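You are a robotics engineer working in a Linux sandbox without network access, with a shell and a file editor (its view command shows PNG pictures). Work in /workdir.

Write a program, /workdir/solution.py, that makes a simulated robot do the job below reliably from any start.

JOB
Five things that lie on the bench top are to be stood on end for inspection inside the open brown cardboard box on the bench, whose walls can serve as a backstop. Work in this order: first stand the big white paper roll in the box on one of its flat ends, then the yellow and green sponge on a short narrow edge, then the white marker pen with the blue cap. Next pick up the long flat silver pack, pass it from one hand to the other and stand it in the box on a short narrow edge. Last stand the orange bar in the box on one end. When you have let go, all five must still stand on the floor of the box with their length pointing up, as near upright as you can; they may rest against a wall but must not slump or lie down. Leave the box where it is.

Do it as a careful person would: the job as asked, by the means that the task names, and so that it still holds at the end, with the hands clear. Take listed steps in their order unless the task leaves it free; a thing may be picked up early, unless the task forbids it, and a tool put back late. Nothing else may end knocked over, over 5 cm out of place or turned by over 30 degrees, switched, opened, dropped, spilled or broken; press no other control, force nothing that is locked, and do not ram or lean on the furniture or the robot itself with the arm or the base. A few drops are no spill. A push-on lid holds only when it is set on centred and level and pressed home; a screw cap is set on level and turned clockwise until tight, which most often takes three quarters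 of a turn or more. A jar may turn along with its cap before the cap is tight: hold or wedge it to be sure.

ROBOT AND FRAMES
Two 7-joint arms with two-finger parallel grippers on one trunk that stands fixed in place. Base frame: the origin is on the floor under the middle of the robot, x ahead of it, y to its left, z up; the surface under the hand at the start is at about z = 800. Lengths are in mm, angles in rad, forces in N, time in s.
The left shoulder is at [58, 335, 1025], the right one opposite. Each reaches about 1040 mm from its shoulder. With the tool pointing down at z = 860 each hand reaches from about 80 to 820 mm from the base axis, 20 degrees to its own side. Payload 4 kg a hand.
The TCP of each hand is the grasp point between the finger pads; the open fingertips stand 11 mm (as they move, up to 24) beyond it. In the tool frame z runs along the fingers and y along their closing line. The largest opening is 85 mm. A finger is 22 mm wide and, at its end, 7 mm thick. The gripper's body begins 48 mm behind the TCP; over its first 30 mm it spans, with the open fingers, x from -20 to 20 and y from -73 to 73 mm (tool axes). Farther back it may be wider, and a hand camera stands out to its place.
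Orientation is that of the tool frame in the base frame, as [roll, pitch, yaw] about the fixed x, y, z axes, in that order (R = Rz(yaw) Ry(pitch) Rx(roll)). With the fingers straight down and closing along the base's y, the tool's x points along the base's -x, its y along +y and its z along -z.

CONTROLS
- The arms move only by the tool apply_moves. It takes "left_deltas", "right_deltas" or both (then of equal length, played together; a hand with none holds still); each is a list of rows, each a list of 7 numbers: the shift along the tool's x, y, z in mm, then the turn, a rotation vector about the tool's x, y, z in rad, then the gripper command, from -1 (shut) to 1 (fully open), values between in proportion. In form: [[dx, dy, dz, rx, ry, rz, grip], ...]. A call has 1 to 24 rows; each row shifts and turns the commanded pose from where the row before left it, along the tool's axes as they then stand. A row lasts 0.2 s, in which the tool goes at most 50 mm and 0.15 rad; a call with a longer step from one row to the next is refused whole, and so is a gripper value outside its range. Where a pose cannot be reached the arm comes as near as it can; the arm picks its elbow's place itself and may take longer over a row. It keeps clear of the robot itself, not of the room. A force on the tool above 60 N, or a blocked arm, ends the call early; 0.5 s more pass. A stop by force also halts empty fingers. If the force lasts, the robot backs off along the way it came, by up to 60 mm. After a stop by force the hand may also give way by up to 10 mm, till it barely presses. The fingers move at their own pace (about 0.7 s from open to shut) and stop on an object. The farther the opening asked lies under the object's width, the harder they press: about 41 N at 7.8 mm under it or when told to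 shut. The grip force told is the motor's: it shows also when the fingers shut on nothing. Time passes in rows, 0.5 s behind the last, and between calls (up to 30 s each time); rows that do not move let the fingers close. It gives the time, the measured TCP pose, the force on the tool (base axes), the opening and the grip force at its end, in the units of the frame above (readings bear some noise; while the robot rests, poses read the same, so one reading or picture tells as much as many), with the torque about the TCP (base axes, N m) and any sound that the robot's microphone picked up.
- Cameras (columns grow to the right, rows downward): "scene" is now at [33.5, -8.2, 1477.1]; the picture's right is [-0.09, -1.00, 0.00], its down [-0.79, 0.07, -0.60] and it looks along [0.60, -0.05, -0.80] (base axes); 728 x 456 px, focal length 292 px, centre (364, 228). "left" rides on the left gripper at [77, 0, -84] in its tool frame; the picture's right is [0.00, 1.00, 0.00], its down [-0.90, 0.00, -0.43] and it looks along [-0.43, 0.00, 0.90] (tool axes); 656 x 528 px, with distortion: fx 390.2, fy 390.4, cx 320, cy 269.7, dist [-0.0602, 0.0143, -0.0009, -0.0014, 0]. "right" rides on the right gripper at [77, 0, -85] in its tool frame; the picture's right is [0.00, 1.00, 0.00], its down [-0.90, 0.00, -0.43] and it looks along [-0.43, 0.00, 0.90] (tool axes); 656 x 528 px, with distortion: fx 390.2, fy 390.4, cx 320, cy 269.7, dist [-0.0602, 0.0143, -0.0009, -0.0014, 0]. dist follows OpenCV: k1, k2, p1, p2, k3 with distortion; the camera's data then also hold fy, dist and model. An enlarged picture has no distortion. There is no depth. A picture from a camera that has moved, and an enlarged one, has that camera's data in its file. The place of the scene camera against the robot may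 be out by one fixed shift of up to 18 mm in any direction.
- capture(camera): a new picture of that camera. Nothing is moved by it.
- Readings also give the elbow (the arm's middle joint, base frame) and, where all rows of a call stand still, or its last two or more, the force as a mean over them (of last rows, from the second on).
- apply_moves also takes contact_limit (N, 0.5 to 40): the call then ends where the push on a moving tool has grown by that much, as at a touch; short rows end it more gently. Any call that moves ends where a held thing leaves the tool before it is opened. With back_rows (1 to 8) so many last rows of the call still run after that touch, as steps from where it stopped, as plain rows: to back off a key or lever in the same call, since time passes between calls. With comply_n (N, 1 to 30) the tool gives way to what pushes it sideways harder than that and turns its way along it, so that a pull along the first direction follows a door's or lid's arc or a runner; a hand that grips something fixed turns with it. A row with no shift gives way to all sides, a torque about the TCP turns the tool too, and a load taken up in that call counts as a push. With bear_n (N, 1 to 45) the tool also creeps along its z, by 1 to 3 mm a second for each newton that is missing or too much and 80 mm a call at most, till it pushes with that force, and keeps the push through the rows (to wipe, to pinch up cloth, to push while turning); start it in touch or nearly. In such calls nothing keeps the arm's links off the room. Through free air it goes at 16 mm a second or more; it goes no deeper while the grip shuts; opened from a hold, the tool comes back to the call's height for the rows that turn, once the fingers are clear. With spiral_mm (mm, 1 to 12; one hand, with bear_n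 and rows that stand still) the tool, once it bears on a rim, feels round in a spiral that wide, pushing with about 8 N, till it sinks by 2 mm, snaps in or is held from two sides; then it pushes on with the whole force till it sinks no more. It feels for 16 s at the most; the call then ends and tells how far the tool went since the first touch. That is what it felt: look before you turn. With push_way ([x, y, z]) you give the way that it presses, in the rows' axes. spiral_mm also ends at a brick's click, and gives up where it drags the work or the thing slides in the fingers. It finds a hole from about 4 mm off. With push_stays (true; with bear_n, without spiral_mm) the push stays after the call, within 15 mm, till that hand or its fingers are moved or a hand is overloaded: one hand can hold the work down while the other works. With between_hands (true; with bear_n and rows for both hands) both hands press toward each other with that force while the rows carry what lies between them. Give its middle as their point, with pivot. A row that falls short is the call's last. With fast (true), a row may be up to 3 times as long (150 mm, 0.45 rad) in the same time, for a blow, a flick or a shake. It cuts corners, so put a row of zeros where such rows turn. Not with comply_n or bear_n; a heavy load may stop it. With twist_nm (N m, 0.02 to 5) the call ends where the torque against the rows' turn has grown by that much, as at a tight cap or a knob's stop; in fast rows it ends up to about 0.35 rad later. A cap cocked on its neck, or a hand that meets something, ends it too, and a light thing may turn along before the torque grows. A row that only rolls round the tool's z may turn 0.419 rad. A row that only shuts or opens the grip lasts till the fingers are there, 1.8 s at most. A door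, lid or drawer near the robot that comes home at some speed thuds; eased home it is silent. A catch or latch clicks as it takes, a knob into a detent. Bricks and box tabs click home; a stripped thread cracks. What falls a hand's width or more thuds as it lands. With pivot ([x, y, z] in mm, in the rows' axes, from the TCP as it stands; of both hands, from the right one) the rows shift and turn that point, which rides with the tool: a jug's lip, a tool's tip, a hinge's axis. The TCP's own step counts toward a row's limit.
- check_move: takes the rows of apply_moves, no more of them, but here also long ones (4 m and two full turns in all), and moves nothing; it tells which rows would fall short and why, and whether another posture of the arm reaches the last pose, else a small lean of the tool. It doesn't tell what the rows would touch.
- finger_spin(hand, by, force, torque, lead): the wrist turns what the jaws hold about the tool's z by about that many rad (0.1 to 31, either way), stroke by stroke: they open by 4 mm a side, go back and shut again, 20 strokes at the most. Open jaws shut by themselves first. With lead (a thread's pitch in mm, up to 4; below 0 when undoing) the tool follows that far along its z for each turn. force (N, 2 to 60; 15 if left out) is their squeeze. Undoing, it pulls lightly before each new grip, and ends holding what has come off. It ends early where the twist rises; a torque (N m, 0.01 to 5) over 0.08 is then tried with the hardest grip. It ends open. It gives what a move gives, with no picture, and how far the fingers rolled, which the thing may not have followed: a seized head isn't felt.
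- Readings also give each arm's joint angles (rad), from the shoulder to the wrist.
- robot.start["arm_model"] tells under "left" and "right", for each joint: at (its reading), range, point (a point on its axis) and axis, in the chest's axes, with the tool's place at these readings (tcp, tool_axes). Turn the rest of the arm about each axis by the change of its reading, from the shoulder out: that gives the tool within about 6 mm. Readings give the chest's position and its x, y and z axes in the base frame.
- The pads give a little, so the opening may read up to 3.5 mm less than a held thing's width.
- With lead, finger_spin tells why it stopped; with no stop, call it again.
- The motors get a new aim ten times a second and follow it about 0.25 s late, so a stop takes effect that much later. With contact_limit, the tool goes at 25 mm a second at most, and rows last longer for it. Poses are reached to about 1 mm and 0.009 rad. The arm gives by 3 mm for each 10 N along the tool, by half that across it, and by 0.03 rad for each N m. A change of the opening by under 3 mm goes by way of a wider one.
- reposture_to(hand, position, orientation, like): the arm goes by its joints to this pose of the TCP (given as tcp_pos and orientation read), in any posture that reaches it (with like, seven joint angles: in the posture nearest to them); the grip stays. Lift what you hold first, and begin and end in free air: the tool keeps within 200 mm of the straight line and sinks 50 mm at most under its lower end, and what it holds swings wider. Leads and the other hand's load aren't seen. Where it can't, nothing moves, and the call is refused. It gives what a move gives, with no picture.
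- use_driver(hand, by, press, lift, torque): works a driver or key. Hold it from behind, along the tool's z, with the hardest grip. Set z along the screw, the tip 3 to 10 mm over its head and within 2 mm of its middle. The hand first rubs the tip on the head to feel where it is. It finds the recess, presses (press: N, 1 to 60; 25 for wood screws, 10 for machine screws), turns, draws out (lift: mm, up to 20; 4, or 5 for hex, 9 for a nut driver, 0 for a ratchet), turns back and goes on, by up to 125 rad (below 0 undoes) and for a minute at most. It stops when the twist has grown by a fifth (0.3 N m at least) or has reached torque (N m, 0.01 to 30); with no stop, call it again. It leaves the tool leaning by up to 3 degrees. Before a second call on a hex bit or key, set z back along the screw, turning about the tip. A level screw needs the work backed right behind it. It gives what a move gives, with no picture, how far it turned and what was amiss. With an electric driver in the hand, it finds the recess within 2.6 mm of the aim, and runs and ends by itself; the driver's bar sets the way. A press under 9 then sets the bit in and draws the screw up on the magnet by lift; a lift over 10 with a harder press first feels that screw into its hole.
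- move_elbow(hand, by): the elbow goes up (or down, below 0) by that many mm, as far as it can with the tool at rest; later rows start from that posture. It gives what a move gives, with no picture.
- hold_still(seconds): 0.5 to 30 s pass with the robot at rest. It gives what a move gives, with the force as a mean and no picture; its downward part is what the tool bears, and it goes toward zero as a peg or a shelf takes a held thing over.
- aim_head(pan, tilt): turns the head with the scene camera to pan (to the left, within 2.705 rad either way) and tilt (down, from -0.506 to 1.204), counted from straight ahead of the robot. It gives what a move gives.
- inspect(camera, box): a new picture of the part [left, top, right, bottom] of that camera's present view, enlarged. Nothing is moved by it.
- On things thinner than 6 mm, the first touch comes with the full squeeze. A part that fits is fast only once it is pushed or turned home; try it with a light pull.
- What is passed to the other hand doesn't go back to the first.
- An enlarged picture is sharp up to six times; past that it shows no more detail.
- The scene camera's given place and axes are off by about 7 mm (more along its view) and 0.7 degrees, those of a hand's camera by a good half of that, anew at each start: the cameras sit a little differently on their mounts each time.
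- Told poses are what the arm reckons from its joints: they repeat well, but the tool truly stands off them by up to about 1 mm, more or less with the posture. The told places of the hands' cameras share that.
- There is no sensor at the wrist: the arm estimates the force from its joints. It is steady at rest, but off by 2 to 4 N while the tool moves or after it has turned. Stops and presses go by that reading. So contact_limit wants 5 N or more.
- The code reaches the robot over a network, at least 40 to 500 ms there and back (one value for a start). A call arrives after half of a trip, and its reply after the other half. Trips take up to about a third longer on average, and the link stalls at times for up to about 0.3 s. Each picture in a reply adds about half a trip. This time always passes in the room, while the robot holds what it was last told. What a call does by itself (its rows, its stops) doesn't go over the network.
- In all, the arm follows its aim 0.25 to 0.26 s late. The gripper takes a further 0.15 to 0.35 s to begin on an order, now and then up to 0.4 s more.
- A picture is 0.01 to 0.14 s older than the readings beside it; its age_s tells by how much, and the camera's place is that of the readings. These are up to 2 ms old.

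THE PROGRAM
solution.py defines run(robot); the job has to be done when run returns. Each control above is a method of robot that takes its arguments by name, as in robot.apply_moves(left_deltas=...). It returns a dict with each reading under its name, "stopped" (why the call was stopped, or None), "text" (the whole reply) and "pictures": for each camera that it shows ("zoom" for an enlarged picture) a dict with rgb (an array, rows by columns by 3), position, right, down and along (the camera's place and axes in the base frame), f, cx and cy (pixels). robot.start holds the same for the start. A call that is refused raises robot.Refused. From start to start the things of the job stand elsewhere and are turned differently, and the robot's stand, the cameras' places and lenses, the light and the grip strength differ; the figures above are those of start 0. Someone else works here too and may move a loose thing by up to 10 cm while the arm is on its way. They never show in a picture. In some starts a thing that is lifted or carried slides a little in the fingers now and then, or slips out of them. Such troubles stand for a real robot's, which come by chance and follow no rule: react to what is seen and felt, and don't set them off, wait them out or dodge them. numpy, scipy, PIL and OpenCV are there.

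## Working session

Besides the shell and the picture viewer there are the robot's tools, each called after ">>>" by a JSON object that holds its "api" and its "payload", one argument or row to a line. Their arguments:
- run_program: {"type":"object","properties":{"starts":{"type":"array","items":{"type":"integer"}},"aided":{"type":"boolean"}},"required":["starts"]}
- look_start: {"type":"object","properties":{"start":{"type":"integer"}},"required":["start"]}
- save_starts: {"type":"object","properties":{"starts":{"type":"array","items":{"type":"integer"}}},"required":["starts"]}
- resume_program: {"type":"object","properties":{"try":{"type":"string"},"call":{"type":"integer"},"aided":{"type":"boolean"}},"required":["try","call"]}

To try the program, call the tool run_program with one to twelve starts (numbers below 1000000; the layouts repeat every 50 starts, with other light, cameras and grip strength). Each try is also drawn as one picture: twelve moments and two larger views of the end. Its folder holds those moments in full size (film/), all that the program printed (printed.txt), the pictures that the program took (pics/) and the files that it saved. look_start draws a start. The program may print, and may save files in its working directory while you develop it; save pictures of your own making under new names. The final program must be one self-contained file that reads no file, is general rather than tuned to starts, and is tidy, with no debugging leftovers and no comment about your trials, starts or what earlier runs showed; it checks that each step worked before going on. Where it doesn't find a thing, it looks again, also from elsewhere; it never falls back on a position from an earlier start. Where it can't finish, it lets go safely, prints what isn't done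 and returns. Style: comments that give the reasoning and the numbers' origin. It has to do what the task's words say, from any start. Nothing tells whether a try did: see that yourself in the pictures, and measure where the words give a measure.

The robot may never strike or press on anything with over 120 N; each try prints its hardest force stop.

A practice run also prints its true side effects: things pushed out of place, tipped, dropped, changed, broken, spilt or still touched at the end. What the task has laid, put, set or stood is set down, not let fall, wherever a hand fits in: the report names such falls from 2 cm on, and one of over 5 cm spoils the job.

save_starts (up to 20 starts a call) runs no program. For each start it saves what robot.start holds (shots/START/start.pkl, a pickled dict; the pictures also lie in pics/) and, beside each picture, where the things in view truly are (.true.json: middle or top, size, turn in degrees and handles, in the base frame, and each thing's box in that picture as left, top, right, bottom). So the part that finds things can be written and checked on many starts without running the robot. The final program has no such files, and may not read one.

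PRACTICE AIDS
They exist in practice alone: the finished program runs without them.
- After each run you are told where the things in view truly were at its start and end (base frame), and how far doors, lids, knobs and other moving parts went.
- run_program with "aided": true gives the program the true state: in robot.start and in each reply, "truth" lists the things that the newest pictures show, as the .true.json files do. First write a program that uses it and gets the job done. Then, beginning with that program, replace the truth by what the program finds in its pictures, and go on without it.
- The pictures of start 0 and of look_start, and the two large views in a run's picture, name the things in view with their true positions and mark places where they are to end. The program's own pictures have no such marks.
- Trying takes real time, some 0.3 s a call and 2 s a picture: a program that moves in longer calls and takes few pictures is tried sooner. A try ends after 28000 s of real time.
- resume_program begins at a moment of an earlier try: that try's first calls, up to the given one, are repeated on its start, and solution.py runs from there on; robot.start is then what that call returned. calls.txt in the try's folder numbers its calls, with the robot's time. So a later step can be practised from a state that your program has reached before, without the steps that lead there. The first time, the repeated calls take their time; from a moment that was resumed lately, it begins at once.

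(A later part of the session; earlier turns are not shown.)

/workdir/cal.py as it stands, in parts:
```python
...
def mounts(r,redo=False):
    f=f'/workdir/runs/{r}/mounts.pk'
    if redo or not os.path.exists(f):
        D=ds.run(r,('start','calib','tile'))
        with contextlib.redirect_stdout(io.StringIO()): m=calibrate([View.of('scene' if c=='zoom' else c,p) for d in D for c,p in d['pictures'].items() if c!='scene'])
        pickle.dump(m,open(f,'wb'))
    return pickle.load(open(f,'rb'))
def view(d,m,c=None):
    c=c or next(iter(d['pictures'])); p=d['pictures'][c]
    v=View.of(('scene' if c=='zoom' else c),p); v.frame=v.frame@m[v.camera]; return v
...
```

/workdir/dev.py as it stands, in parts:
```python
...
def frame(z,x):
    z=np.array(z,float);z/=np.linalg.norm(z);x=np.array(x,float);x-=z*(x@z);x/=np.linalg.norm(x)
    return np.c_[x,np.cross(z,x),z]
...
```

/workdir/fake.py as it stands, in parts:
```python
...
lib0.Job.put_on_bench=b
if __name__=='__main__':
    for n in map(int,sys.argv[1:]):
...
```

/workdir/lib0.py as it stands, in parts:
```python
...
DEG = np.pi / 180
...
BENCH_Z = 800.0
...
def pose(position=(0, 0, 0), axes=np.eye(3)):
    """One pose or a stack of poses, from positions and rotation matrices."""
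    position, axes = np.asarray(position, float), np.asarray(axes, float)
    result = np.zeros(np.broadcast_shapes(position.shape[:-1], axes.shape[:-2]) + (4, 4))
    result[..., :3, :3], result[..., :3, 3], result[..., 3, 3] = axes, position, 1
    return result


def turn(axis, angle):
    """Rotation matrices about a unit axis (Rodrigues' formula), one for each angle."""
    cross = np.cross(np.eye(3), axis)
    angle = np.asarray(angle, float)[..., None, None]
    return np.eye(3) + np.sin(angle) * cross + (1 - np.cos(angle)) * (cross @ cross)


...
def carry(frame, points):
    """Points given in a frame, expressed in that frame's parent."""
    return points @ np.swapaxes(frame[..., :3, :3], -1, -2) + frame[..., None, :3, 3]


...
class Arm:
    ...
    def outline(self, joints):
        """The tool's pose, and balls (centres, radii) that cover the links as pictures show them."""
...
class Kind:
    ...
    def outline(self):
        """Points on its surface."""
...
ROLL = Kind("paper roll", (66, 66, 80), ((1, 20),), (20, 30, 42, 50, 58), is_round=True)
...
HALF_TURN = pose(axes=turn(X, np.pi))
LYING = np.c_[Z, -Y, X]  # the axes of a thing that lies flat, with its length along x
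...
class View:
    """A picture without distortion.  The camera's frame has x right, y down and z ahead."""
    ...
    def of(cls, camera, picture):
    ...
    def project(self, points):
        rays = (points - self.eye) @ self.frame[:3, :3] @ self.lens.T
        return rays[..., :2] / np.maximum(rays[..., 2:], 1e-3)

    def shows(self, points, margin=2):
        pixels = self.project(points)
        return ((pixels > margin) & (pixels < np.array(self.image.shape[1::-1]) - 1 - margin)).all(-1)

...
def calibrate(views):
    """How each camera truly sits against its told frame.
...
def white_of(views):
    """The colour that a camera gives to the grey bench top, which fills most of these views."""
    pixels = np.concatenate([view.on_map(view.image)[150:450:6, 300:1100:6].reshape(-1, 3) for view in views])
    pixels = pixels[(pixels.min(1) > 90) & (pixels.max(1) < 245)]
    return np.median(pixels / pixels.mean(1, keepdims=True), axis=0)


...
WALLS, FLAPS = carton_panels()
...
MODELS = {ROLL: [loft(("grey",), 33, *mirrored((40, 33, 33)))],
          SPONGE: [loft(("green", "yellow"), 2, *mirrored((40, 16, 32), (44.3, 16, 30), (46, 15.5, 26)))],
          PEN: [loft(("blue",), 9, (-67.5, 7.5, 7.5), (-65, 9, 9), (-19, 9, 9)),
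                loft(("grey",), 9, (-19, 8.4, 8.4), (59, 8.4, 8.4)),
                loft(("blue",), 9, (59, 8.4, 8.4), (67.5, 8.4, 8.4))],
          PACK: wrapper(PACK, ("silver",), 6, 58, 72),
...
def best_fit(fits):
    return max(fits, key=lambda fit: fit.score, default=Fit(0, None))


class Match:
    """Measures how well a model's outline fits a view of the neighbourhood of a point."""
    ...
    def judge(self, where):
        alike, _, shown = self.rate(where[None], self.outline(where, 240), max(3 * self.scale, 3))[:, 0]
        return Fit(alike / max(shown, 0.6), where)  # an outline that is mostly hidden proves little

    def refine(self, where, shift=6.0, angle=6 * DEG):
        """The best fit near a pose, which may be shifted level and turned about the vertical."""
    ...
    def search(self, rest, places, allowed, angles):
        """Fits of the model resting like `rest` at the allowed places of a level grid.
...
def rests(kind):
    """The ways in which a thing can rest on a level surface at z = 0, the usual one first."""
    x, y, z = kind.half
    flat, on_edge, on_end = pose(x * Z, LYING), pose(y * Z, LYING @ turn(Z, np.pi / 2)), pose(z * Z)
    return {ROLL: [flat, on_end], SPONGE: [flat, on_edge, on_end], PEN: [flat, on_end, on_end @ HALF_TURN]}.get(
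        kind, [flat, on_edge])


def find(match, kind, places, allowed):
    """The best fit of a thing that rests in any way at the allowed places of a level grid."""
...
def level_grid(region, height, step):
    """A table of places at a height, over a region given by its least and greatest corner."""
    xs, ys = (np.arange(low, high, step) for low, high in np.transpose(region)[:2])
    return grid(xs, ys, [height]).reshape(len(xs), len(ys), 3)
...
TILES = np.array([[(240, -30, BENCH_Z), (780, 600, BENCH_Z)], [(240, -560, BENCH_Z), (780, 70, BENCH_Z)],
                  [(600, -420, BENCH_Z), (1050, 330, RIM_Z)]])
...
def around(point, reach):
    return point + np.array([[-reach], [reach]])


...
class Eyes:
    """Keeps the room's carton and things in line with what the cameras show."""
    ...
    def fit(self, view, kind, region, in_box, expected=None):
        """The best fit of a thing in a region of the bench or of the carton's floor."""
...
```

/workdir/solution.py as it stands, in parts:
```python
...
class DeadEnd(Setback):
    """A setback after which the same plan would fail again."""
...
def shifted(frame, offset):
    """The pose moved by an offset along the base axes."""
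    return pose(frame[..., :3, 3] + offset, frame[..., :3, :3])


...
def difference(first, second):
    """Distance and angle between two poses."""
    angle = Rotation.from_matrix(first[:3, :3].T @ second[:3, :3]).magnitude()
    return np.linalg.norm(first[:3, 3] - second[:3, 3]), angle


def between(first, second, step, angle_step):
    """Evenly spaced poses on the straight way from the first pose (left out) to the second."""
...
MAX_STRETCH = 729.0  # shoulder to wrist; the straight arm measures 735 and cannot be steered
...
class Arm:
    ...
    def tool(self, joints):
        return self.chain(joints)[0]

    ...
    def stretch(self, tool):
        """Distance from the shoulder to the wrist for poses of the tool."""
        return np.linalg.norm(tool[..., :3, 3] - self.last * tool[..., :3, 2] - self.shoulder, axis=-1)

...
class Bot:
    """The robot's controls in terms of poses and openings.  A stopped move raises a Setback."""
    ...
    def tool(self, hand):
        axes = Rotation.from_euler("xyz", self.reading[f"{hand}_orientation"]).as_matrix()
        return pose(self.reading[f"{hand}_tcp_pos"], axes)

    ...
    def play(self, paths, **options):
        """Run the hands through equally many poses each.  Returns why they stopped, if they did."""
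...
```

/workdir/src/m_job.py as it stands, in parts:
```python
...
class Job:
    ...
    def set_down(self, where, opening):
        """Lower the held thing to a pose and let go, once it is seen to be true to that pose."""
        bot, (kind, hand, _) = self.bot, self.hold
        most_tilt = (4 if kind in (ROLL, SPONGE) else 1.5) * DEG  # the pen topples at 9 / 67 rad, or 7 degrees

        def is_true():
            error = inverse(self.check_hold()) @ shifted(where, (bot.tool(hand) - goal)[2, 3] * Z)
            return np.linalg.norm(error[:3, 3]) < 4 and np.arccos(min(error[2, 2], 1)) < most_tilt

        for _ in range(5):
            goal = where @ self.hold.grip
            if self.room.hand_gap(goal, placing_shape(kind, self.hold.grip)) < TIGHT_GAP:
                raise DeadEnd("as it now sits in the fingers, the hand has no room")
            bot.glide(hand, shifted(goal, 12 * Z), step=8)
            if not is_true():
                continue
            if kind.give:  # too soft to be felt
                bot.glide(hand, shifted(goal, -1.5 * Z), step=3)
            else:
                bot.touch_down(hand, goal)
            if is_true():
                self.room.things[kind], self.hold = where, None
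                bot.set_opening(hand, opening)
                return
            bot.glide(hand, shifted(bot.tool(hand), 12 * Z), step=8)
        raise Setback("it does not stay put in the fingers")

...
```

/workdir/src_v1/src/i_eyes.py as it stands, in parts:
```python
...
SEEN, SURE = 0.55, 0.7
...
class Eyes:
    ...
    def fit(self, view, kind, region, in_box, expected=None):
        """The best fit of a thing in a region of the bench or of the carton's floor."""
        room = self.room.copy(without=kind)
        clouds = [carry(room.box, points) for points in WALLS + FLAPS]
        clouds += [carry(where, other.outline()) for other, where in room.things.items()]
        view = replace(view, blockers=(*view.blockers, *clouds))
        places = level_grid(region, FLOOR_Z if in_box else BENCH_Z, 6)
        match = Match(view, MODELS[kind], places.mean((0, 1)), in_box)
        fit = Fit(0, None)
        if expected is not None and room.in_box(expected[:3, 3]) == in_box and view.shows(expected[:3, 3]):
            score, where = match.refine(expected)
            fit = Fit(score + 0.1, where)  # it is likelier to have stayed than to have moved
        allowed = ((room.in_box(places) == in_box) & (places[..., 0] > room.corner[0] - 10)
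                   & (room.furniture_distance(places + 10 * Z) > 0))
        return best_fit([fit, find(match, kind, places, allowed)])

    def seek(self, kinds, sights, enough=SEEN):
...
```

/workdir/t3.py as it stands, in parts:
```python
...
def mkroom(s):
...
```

View /workdir/v/a.png

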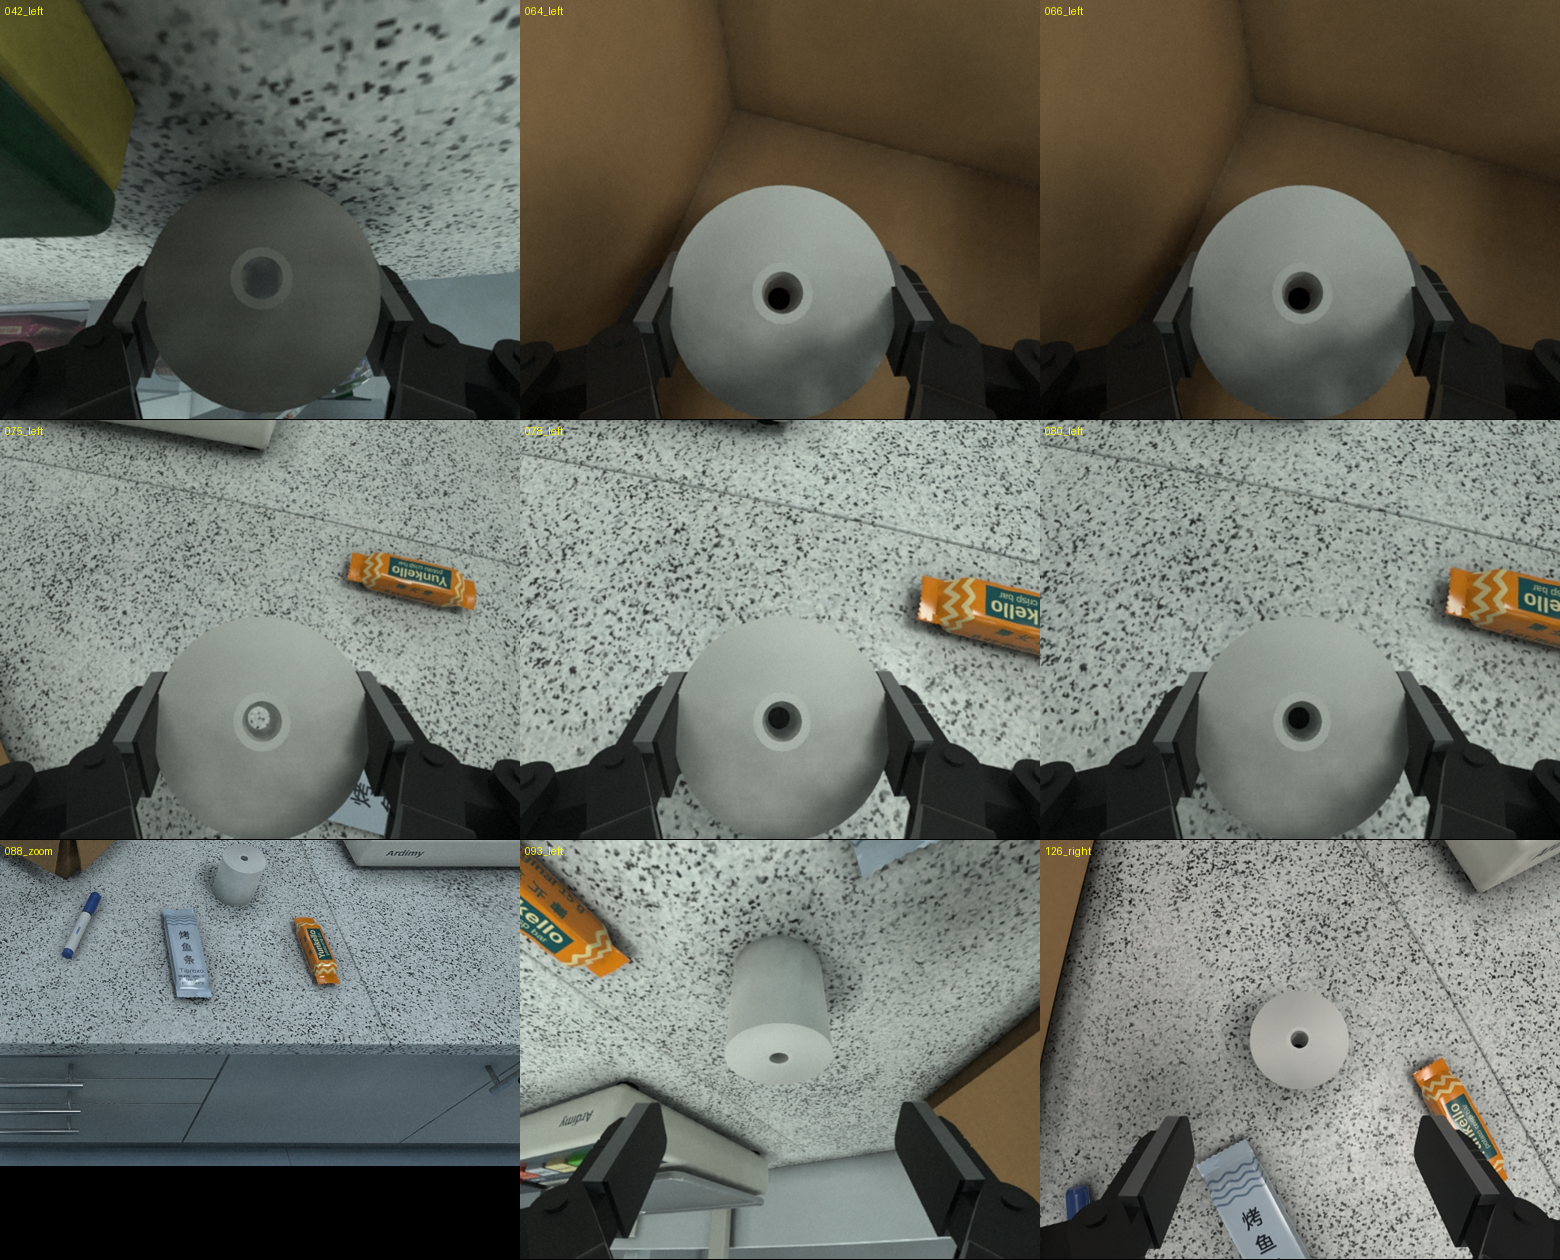

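```bash
cd /workdir && python3 - <<'E'
s=open('final_v3.py').read()
s+='''
def run(robot):
    np.set_printoptions(precision=2,suppress=True,linewidth=200)
    bot=Bot(robot); bot.openings['left']=0; h='left'; arm=bot.room.arms[h]
    def show(t):
        r=bot.reading; T=bot.tool(h); print(t,r['time_s'],T[:3,3],'F',r[h+'_force'],r[h+'_ft_torque'],'w',r[h+'_width'],'stretch',round(arm.stretch(T),1),bot.room.joints[h],r['stopped'])
    show('start'); T0=bot.tool(h)
    for i in range(1,10):
        bot.play({h:between(bot.tool(h),shifted(T0,-3*i*Z),2,.1)}); show(-3*i)
'''
open('solution.py','w').write(s)
E
```

```text
(no output)
```

>>> {"api": "resume_program", "payload": {
  "try": "runs/029_start124",
  "call": 49
}}

```text
start 124: the program ran to its end; ended at 116 s after 9 calls; force stops 0; side effects: till roll is still touched; picture: runs/030_start124/film.png
truly, at the start (base frame, mm): till roll middle [529.0, 286.0, 833.0], turned 74.0 degrees; stock carton top [902.0, -20.0, 804.0], turned 143.0 degrees; sponge middle [574.0, 168.0, 816.0]; marker pen middle [573.0, -43.0, 809.0], turned -22.0 degrees; dried fish pack middle [520.0, -200.0, 810.0], turned -90.0 degrees; crisp bar middle [520.0, -400.0, 814.0], turned -90.0 degrees
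truly, at the end (base frame, mm): till roll middle [969.0, -3.0, 844.0], turned -60.0 degrees; stock carton top [902.0, -20.0, 804.0], turned 143.0 degrees; sponge middle [574.0, 168.0, 816.0]; marker pen middle [573.0, -43.0, 809.0], turned -22.0 degrees; dried fish pack middle [520.0, -200.0, 810.0], turned -90.0 degrees; crisp bar middle [520.0, -400.0, 814.0], turned -90.0 degrees; stock carton middle [902.0, -20.0, 885.0], turned 143.0 degrees; front carton flap middle [993.0, 99.0, 904.0], turned to 11.9 degrees (shut 0.0, open 270.0); left carton flap middle [1057.0, -139.0, 904.0], turned to 12.0 degrees (shut 0.0, open 270.0); back carton flap middle [810.0, -139.0, 904.0], turned to 11.9 degrees (shut 0.0, open 270.0); right carton flap middle [747.0, 99.0, 904.0], turned to 12.0 degrees (shut 0.0, open 270.0); tomato snack bag middle [900.0, 300.0, 821.0], turned -90.0 degrees; top bench drawer middle [640.0, 54.0, 686.0], slid to 0.0 (shut 0.0, open 455.0); second bench drawer middle [640.0, 54.0, 564.0], slid to 0.0 (shut 0.0, open 455.0)
truly, parts that move: right carton flap turns from 0 (shut) to 270 (open) degrees: 12 at the start, 12 to 12 on the way, 12 at the end; front carton flap turns from 0 (shut) to 270 (open) degrees: 11.9 at the start, 11.9 to 11.9 on the way, 11.9 at the end; top bench drawer slides from 0 (shut) to 455 (open) mm: 0 at the start, 0 to 0 on the way, 0 at the end; second bench drawer slides from 0 (shut) to 455 (open) mm: 0 at the start, 0 to 0 on the way, 0 at the end; back carton flap turns from 0 (shut) to 270 (open) degrees: 11.9 at the start, 11.9 to 11.9 on the way, 11.9 at the end; left carton flap turns from 0 (shut) to 270 (open) degrees: 12 at the start, 12 to 12 on the way, 12 at the end
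start 102.8 [964.2  -0.6 883.9] F [0.5, -5.6, -0.6] [1.07, -0.48, 0.61] w 65.7 stretch 735.3 [ 0.35  1.46  0.26  0.04 -0.27  0.8   0.01] None
-3 104.0 [964.   -0.8 881.4] F [-0.2, -4.8, -1.1] [1.05, -0.66, 0.51] w 65.7 stretch 735.0 [ 0.36  1.45  0.27  0.07 -0.28  0.78  0.02] None
-6 105.2 [963.5  -0.8 877.3] F [0.7, -6.3, -0.2] [1.27, -0.43, 0.74] w 65.7 stretch 734.4 [ 0.36  1.45  0.27  0.09 -0.28  0.77  0.02] None
-9 106.9 [964.8  -0.6 875.3] F [0.4, -6.0, 3.1] [1.39, -0.33, 0.72] w 65.7 stretch 734.7 [ 0.36  1.45  0.26  0.09 -0.28  0.76  0.03] None
-12 107.8 [964.7  -0.5 875.3] F [0.3, -5.9, 5.8] [1.42, -0.31, 0.74] w 65.7 stretch 734.1 [ 0.36  1.44  0.26  0.12 -0.29  0.74  0.03] None
-15 109.2 [965.1  -0.8 874.8] F [1.6, -6.0, 11.2] [1.34, -0.07, 0.67] w 65.7 stretch 732.6 [ 0.36  1.42  0.25  0.17 -0.29  0.7   0.05] None
-18 110.8 [965.8  -1.  874.1] F [5.8, -5.8, 13.3] [1.35, -0.37, 0.56] w 65.7 stretch 734.8 [ 0.35  1.48  0.24  0.03 -0.25  0.79  0.01] None
-21 112.5 [964.6  -1.8 870.2] F [1.7, -6.2, 17.2] [1.27, -0.58, 0.58] w 65.7 stretch 732.1 [ 0.36  1.43  0.22  0.16 -0.25  0.7   0.04] None
-24 114.8 [965.8  -1.9 866.4] F [-0.1, -6.6, 1.9] [1.27, -0.67, 0.8] w 65.7 stretch 734.4 [ 0.36  1.47  0.23  0.09 -0.24  0.74  0.02] stopped in row 6 (left hand): the arm was blocked; the commanded pose is now the measured one
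-27 116.4 [965.4  -1.8 866.4] F [1.0, -6.7, 8.3] [1.32, -0.49, 0.73] w 65.7 stretch 733.1 [ 0.36  1.44  0.22  0.14 -0.25  0.71  0.03] None
```

```bash
cd /workdir && cp final_v3.py solution.py && sed -n '/^@dataclass/,/^def calibrate/p' src/g_views.py | head -150; cat runs/029_start124/pics/088_zoom.json | head -c 700; ls runs/029_start124/pics/*.png | xargs -n1 basename | head -17 | tr '\n' ' '
```

```text
@dataclass
class View:
    """A picture without distortion.  The camera's frame has x right, y down and z ahead."""
    camera: str
    image: np.ndarray
    frame: np.ndarray
    lens: np.ndarray
    white: np.ndarray = 1.0  # the colour that this camera gives to grey
    blockers: tuple = ()  # a cloud of points for each known convex body that may be in the way

    @classmethod
    def of(cls, camera, picture):
        lens = np.array([[picture["f"], 0, picture["cx"]], [0, picture.get("fy", picture["f"]), picture["cy"]], Z])
        lens[:2, 2] -= 0.5  # OpenCV counts from the first pixel's middle
        image = np.asarray(picture["rgb"], np.float32)
        if picture.get("dist") is not None:
            image = cv2.undistort(image, lens, np.array(picture["dist"]))
        axes = Rotation.from_matrix(np.transpose([picture[name] for name in ("right", "down", "along")]))
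        return cls(camera, image, pose(picture["position"], axes.as_matrix()), lens)

    @property
    def eye(self):
        return self.frame[:3, 3]

    def project(self, points):
        rays = (points - self.eye) @ self.frame[:3, :3] @ self.lens.T
        return rays[..., :2] / np.maximum(rays[..., 2:], 1e-3)

    def shows(self, points, margin=2):
        pixels = self.project(points)
        return ((pixels > margin) & (pixels < np.array(self.image.shape[1::-1]) - 1 - margin)).all(-1)

    def depth(self, points):
        return np.maximum((points - self.eye) @ self.frame[:3, 2], 1)

    @cached_property
    def tones(self):
        """Logarithms of brightness, of red over green and of blue over yellow."""
        glare = np.clip((self.image.max(2, keepdims=True) - 245) / 10, 0, 1)  # white that is burnt out has no cast
        red, green, blue = cv2.split(np.log(self.image / (self.white + glare * (1 - self.white)) + 8))
        return np.dstack([(red + green + blue) / 3, red - green, blue - (red + green) / 2]).astype(np.float32)

    @cached_property
    def colours(self):
        """For each pixel, the number of the nearest colour in the palette."""
        tint = blurred(self.tones[..., 1:], 1)
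        distances = []
        for pale, deep in np.array(list(PALETTE.values()), np.float32):
            depth = np.clip((tint - pale) @ (deep - pale) / np.sum((deep - pale) ** 2), 0, 1)
            distances.append(((tint - pale - depth[..., None] * (deep - pale)) ** 2).sum(2))
        return np.argmin(distances, 0)

    def first_hit(self, clouds, pixels):
        """The depth at which each pixel's ray first meets the convex hull of one of the clouds.

        The hulls are widened by 1.5 mm, so that they take in the outlines that they stand for.
        """
        rays = np.c_[pixels, np.ones(len(pixels))] @ np.linalg.inv(self.lens).T @ self.frame[:3, :3].T
        depths = np.full(len(rays), np.inf)
        for points in clouds:
            faces = np.unique(ConvexHull(points - self.eye).equations.round(5), axis=0)
            slopes = (rays @ faces[:, :3].T + 1e-9).astype(np.float32)
            crossings = np.float32(1.5 - faces[:, 3]) / slopes
            entering = np.where(slopes < 0, crossings, 0).max(1)
            leaving = np.where(slopes > 0, crossings, np.inf).min(1)
            depths = np.minimum(depths, np.where(entering < leaving, entering, np.inf))
        return depths

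    @cached_property
    def free_depth(self):
        """How far each pixel sees before something known blocks its view."""
        rows, columns = (np.arange(1, size, 3) for size in self.image.shape[:2])
        depth = np.minimum(self.first_hit(self.blockers, grid(rows, columns)[:, ::-1]), FAR).astype(np.float32)
        depth = cv2.resize(depth.reshape(len(rows), -1), self.image.shape[1::-1], interpolation=cv2.INTER_NEAREST)
        return cv2.erode(depth * (self.image.max(2) > 0), disc(2), borderValue=0)

    def on_map(self, image, height=BENCH_Z):
        """An image of this view, projected onto a level plane.  What it does not show is zero."""
        to_rays = self.lens @ self.frame[:3, :3].T @ np.c_[Y, X, [*MAP_ORIGIN[:2], height] - self.eye]
        ahead = np.add.outer(to_rays[2, 1] * np.arange(MAP_SHAPE[0]), to_rays[2, 0] * np.arange(MAP_SHAPE[1]))
        mapped = cv2.warpPerspective(image, to_rays, MAP_SHAPE[::-1], flags=cv2.INTER_LINEAR | cv2.WARP_INVERSE_MAP)
        mapped[ahead + to_rays[2, 2] <= 0] = 0
        return mapped


def blurred(image, sigma):
    return cv2.GaussianBlur(image, (0, 0), sigma)


def sampled(image, pixels):
    """The image's values at a table of places; zero outside of it."""
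    return cv2.remap(image, pixels.astype(np.float32), None, cv2.INTER_LINEAR)


def disc(radius):
    size = 2 * int(np.clip(round(radius), 1, 25)) + 1
    return cv2.getStructuringElement(cv2.MORPH_ELLIPSE, (size, size))


def speckle_map(view):
    """The fine pattern in a view, on the bench plane, and where it is seen steeply enough to match."""
    grey = np.log(view.image.mean(2) + 10)
    pattern = view.on_map(grey)
    rows, columns = np.ogrid[:MAP_SHAPE[0], :MAP_SHAPE[1]]
    x, y, height = view.eye - MAP_ORIGIN
    usable = (view.on_map(np.ones_like(grey)) > 0.99) & (np.hypot(rows - x, columns - y) < 1.6 * height)
    return (blurred(pattern, 1) - blurred(pattern, 3)) * usable, usable


def speckle_matches(first, second, search):
    """Pairs of points on the bench plane at which two speckle maps show the same patch."""
    half, pairs = 24, []
    usable = cv2.erode((first[1] & second[1]).astype(np.uint8), np.ones((2 * half + 9,) * 2), borderValue=0)
    padded = np.pad(second[0], search)
    for row, column in 50 * np.argwhere(usable[::50, ::50]):
        patch = first[0][row - half:row + half, column - half:column + half]
        window = padded[row - half:row + half + 2 * search, column - half:column + half + 2 * search]
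        scores = cv2.matchTemplate(window, patch, cv2.TM_CCOEFF_NORMED)
        i, j = np.unravel_index(scores.argmax(), scores.shape)
        if scores[i, j] < 0.6 or not (0 < i < 2 * search and 0 < j < 2 * search):
            continue
        peaks = np.array([scores[i - 1:i + 2, j], scores[i, j - 1:j + 2]])
        bends = np.diff(peaks, 2)[:, 0]
        if bends.max() < -0.1:  # a speck matches sharply both ways, a plain edge does not
            offset = np.array([i, j]) - search + (peaks[:, 0] - peaks[:, 2]) / (2 * bends)
            pairs.append(MAP_ORIGIN + [[row, column, 0], [*(offset + [row, column]), 0]])
    return np.reshape(pairs, (-1, 2, 3))


def small_move(values):
    """The pose given by three shifts and a rotation vector."""
    return pose(values[..., :3], Rotation.from_rotvec(values[..., 3:]).as_matrix())


def calibrate(views):
{"position": [40.8, 0.0, 1486.0], "right": [0.0007, -1.0, 0.0], "down": [-0.7377, -0.0005, -0.6752], "along": [0.6752, 0.0005, -0.7377], "f": 740.1, "cx": 82.6, "cy": 77.5, "age_s": 0.045}000_left.png 000_right.png 000_scene.png 003_left.png 004_right.png 007_left.png 008_right.png 010_left.png 011_right.png 012_scene.png 013_zoom.png 014_zoom.png 015_zoom.png 016_zoom.png 023_zoom.png 024_zoom.png 026_zoom.png xargs: basename: terminated by signal 13
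```

```bash
cd /workdir && cat > rp.py <<'E'
import json,glob,sys
from PIL import Image
from lib0 import *
np.set_printoptions(precision=2,suppress=True,linewidth=200)
def load(d,n):
    p=json.load(open(f'{d}/pics/{n}.json')); p['rgb']=np.array(Image.open(f'{d}/pics/{n}.png').convert('RGB'))
    c=n.split('_')[1]; return View.of('scene' if c=='zoom' else c,p)
def setup(d):
    names=sorted(f.split('/')[-1][:-4] for f in glob.glob(d+'/pics/*.png'))
    names=[n for n in names if 'scene' not in n][:11]
    views=[load(d,n) for n in names]; mounts=calibrate(views)
    whites={c:white_of([v for v in views if v.camera==c]) for c in mounts}
    return lambda n:(lambda v:replace(v,frame=v.frame@mounts[v.camera],white=whites[v.camera]))(load(d,n))
if __name__=='__main__':
    get=setup('runs/029_start124')
    for n in ('093_left','126_right','088_zoom','100_zoom','111_zoom','122_zoom'):
        v=get(n); places=level_grid(around(np.array([620,-270,800]),110),BENCH_Z,6); m=Match(v,MODELS[ROLL],places.mean((0,1)))
        out=[]
        for i,rest in enumerate(rests(ROLL)):
            f=best_fit(m.search(rest,places,np.ones(places.shape[:2],bool),np.arange(1 if i else 18)*10*DEG)); out.append((round(float(f.score),2),f.where is not None and f.where[:3,3]))
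            if n=='126_right' and i: true=f.where
        print(n,out, [round(float(m.refine(true).score),2) for _ in range(3)] if 'zoom' in n else '', round(float(m.judge(true).score),2) if 'zoom' in n else '')
E
python3 rp.py
```

```text
093_left [(0.65, array([ 665.23, -316.54,  833.  ])), (0.88, array([ 654.81, -305.07,  840.  ]))]  
126_right [(0.38, array([ 609.52, -154.5 ,  833.  ])), (0.88, array([ 652.52, -302.75,  840.  ]))]  
088_zoom [(0.86, array([ 663.93, -310.54,  833.  ])), (0.86, array([ 653.3 , -304.81,  840.  ]))] [0.85, 0.86, 0.86] 0.79
100_zoom [(0.86, array([ 663.84, -310.63,  833.  ])), (0.86, array([ 652.84, -304.63,  840.  ]))] [0.86, 0.86, 0.86] 0.8
111_zoom [(0.86, array([ 664.06, -310.5 ,  833.  ])), (0.87, array([ 653.19, -304.66,  840.  ]))] [0.87, 0.87, 0.87] 0.8
122_zoom [(0.86, array([ 663.89, -310.51,  833.  ])), (0.88, array([ 653.15, -304.78,  840.  ]))] [0.88, 0.88, 0.88] 0.81
```

```bash
cd /workdir && cat > rp2.py <<'E'
from rp import *
from t3 import mkroom
get=setup('runs/029_start124'); room=mkroom(24)
class B: pass
b=B(); b.room=room; e=Eyes(b); print(room.corner)
exp=pose([654,-304,840],turn(Z,1.))
for n,t in (('087_zoom',0),('088_zoom',1),('099_zoom',0),('100_zoom',1),('120_zoom',0),('122_zoom',1)):
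    v=get(n)
    for ex in (exp,exp@HALF_TURN):
        f=e.fit(v,ROLL,TILES[t],False,ex); print(n,v.image.shape,v.shows(exp[:3,3]),v.project(exp[:3,3]),round(float(f.score),2),f.where is not None and f.where[:3,3])
E
python3 rp2.py
```

```text
[370. 440.]
087_zoom (456, 728, 3) False [944.59  48.58] 0.42 [443.59 474.85 833.  ]
087_zoom (456, 728, 3) False [944.59  48.58] 0.44 [443.98 474.98 833.  ]
088_zoom (456, 728, 3) True [332.59  48.58] 0.86 [ 664.1  -310.91  833.  ]
088_zoom (456, 728, 3) True [332.59  48.58] 0.86 [ 664.12 -310.89  833.  ]
099_zoom (456, 728, 3) False [944.59  48.58] 0.46 [444.1  474.11 833.  ]
099_zoom (456, 728, 3) False [944.59  48.58] 0.46 [443.8  474.22 833.  ]
100_zoom (456, 728, 3) True [332.59  48.58] 0.85 [ 664.14 -310.89  833.  ]
100_zoom (456, 728, 3) True [332.59  48.58] 0.85 [ 664.13 -310.92  833.  ]
120_zoom (456, 728, 3) False [944.59  48.58] 0.46 [444.37 474.46 833.  ]
120_zoom (456, 728, 3) False [944.59  48.58] 0.46 [444.35 474.51 833.  ]
122_zoom (456, 728, 3) True [332.59  48.58] 0.86 [ 652.47 -304.28  840.  ]
122_zoom (456, 728, 3) True [332.59  48.58] 0.86 [ 652.46 -304.37  840.  ]
```

```bash
cd /workdir && cat >> rp2.py <<'E'
print()
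for n in ('088_zoom','122_zoom'):
    v=get(n); places=level_grid(TILES[1],BENCH_Z,6)
    clouds=[carry(room.box,p) for p in WALLS+FLAPS]+[carry(w,o.outline()) for o,w in room.things.items() if o is not ROLL]
    for vv in (v,replace(v,blockers=tuple(clouds))):
        for near in (places.mean((0,1)),exp[:3,3]):
            m=Match(vv,MODELS[ROLL],near); print(n,round(m.scale,2),[round(float(x),2) for x in (m.refine(exp).score,m.refine(pose([664,-311,833],turn(Z,-.45)@LYING),angle=.3).score)])
m=Match(get('088_zoom'),MODELS[ROLL],places.mean((0,1))); L=m.layers[('grey',)][...,3]; v=m.view
im=np.hstack([v.image[:140,250:420],np.dstack([L[:140,250:420]*255]*3)]); im=cv2.resize(im,None,fx=4,fy=4)
for w,c in ((m.refine(exp).where,(255,0,0)),(find(m,ROLL,places,np.ones(places.shape[:2],bool)).where,(0,255,0))):
    for p in v.project(carry(w,m.outline(w,200)[0][1])):
        for o in (0,170): cv2.circle(im,(int((p[0]-250+o+.5)*4),int((p[1]+.5)*4)),1,c,-1)
Image.fromarray(im.astype(np.uint8)).save('v/a.png')
E
python3 rp2.py | tail -8
```

```text
088_zoom 0.91 [0.74, 0.86]
088_zoom 0.84 [0.75, 0.86]
088_zoom 0.91 [0.74, 0.86]
088_zoom 0.84 [0.75, 0.86]
122_zoom 0.91 [0.76, 0.86]
122_zoom 0.84 [0.76, 0.86]
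122_zoom 0.91 [0.75, 0.85]
122_zoom 0.84 [0.76, 0.86]
```

View /workdir/v/a.png

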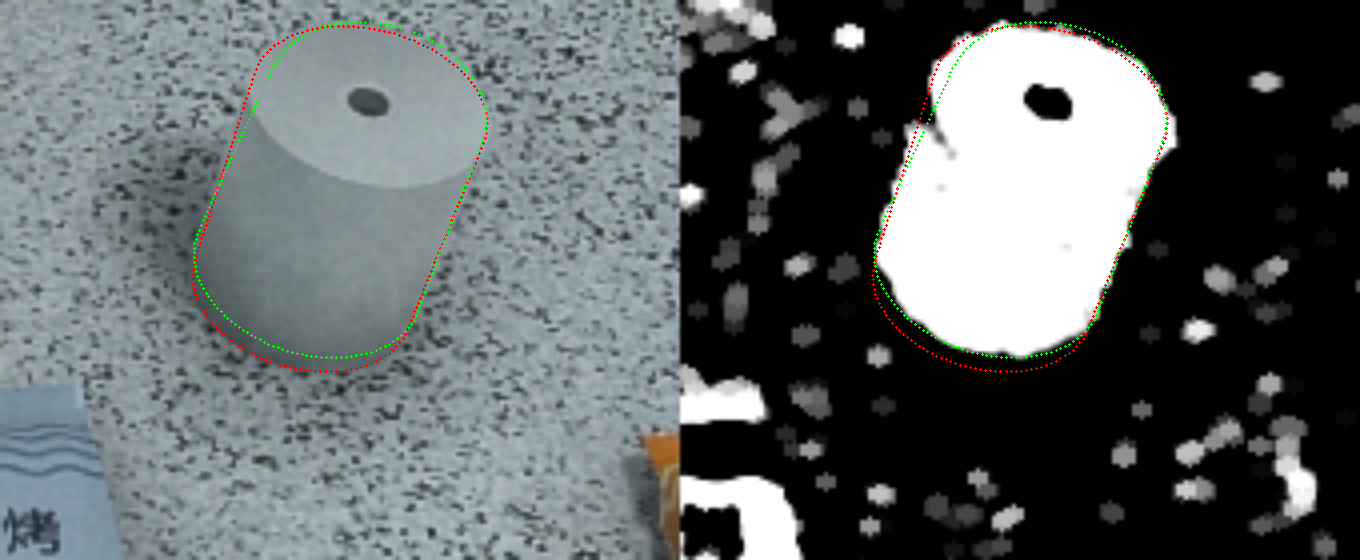

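```bash
cd /workdir && python3 - <<'E'
p='src/i_eyes.py'; s=open(p).read()
old='''        return best_fit([fit, find(match, kind, places, allowed)])
'''
assert old in s
s=s.replace(old,'''        found = find(match, kind, places, allowed)
        if view.camera == "scene" and SURE < fit.score < found.score and difference(found.where, fit.where)[0] < 20:
            return fit  # from afar a standing roll has the outline of a lying one; a hand's camera can tell
        return best_fit([fit, found])
''')
open(p,'w').write(s)
p='src/m_job.py'; s=open(p).read()
old='''                raise DeadEnd("as it now sits in the fingers, the hand has no room")
'''
assert old in s
s=s.replace(old,old+'''            if self.room.arms[hand].stretch(goal) > MAX_STRETCH + 3:
                raise DeadEnd("as it now sits in the fingers, the arm is too short")
''')
open(p,'w').write(s)
E
python3 build.py && python3 build.py final && cp solution.py final_v4.py && awk 'length>120' solution.py; python3 rp2.py | sed -n 2,13p | grep True; (nohup python3 mc.py 5 1009 $(seq 2000 2099) > mc_d.txt 2>&1 &)
```

```text
088_zoom (456, 728, 3) True [332.59  48.58] 0.84 [ 652.26 -304.21  840.  ]
088_zoom (456, 728, 3) True [332.59  48.58] 0.84 [ 652.25 -304.2   840.  ]
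100_zoom (456, 728, 3) True [332.59  48.58] 0.85 [ 652.47 -304.36  840.  ]
100_zoom (456, 728, 3) True [332.59  48.58] 0.85 [ 652.47 -304.34  840.  ]
122_zoom (456, 728, 3) True [332.59  48.58] 0.86 [ 652.47 -304.28  840.  ]
122_zoom (456, 728, 3) True [332.59  48.58] 0.86 [ 652.46 -304.37  840.  ]
```

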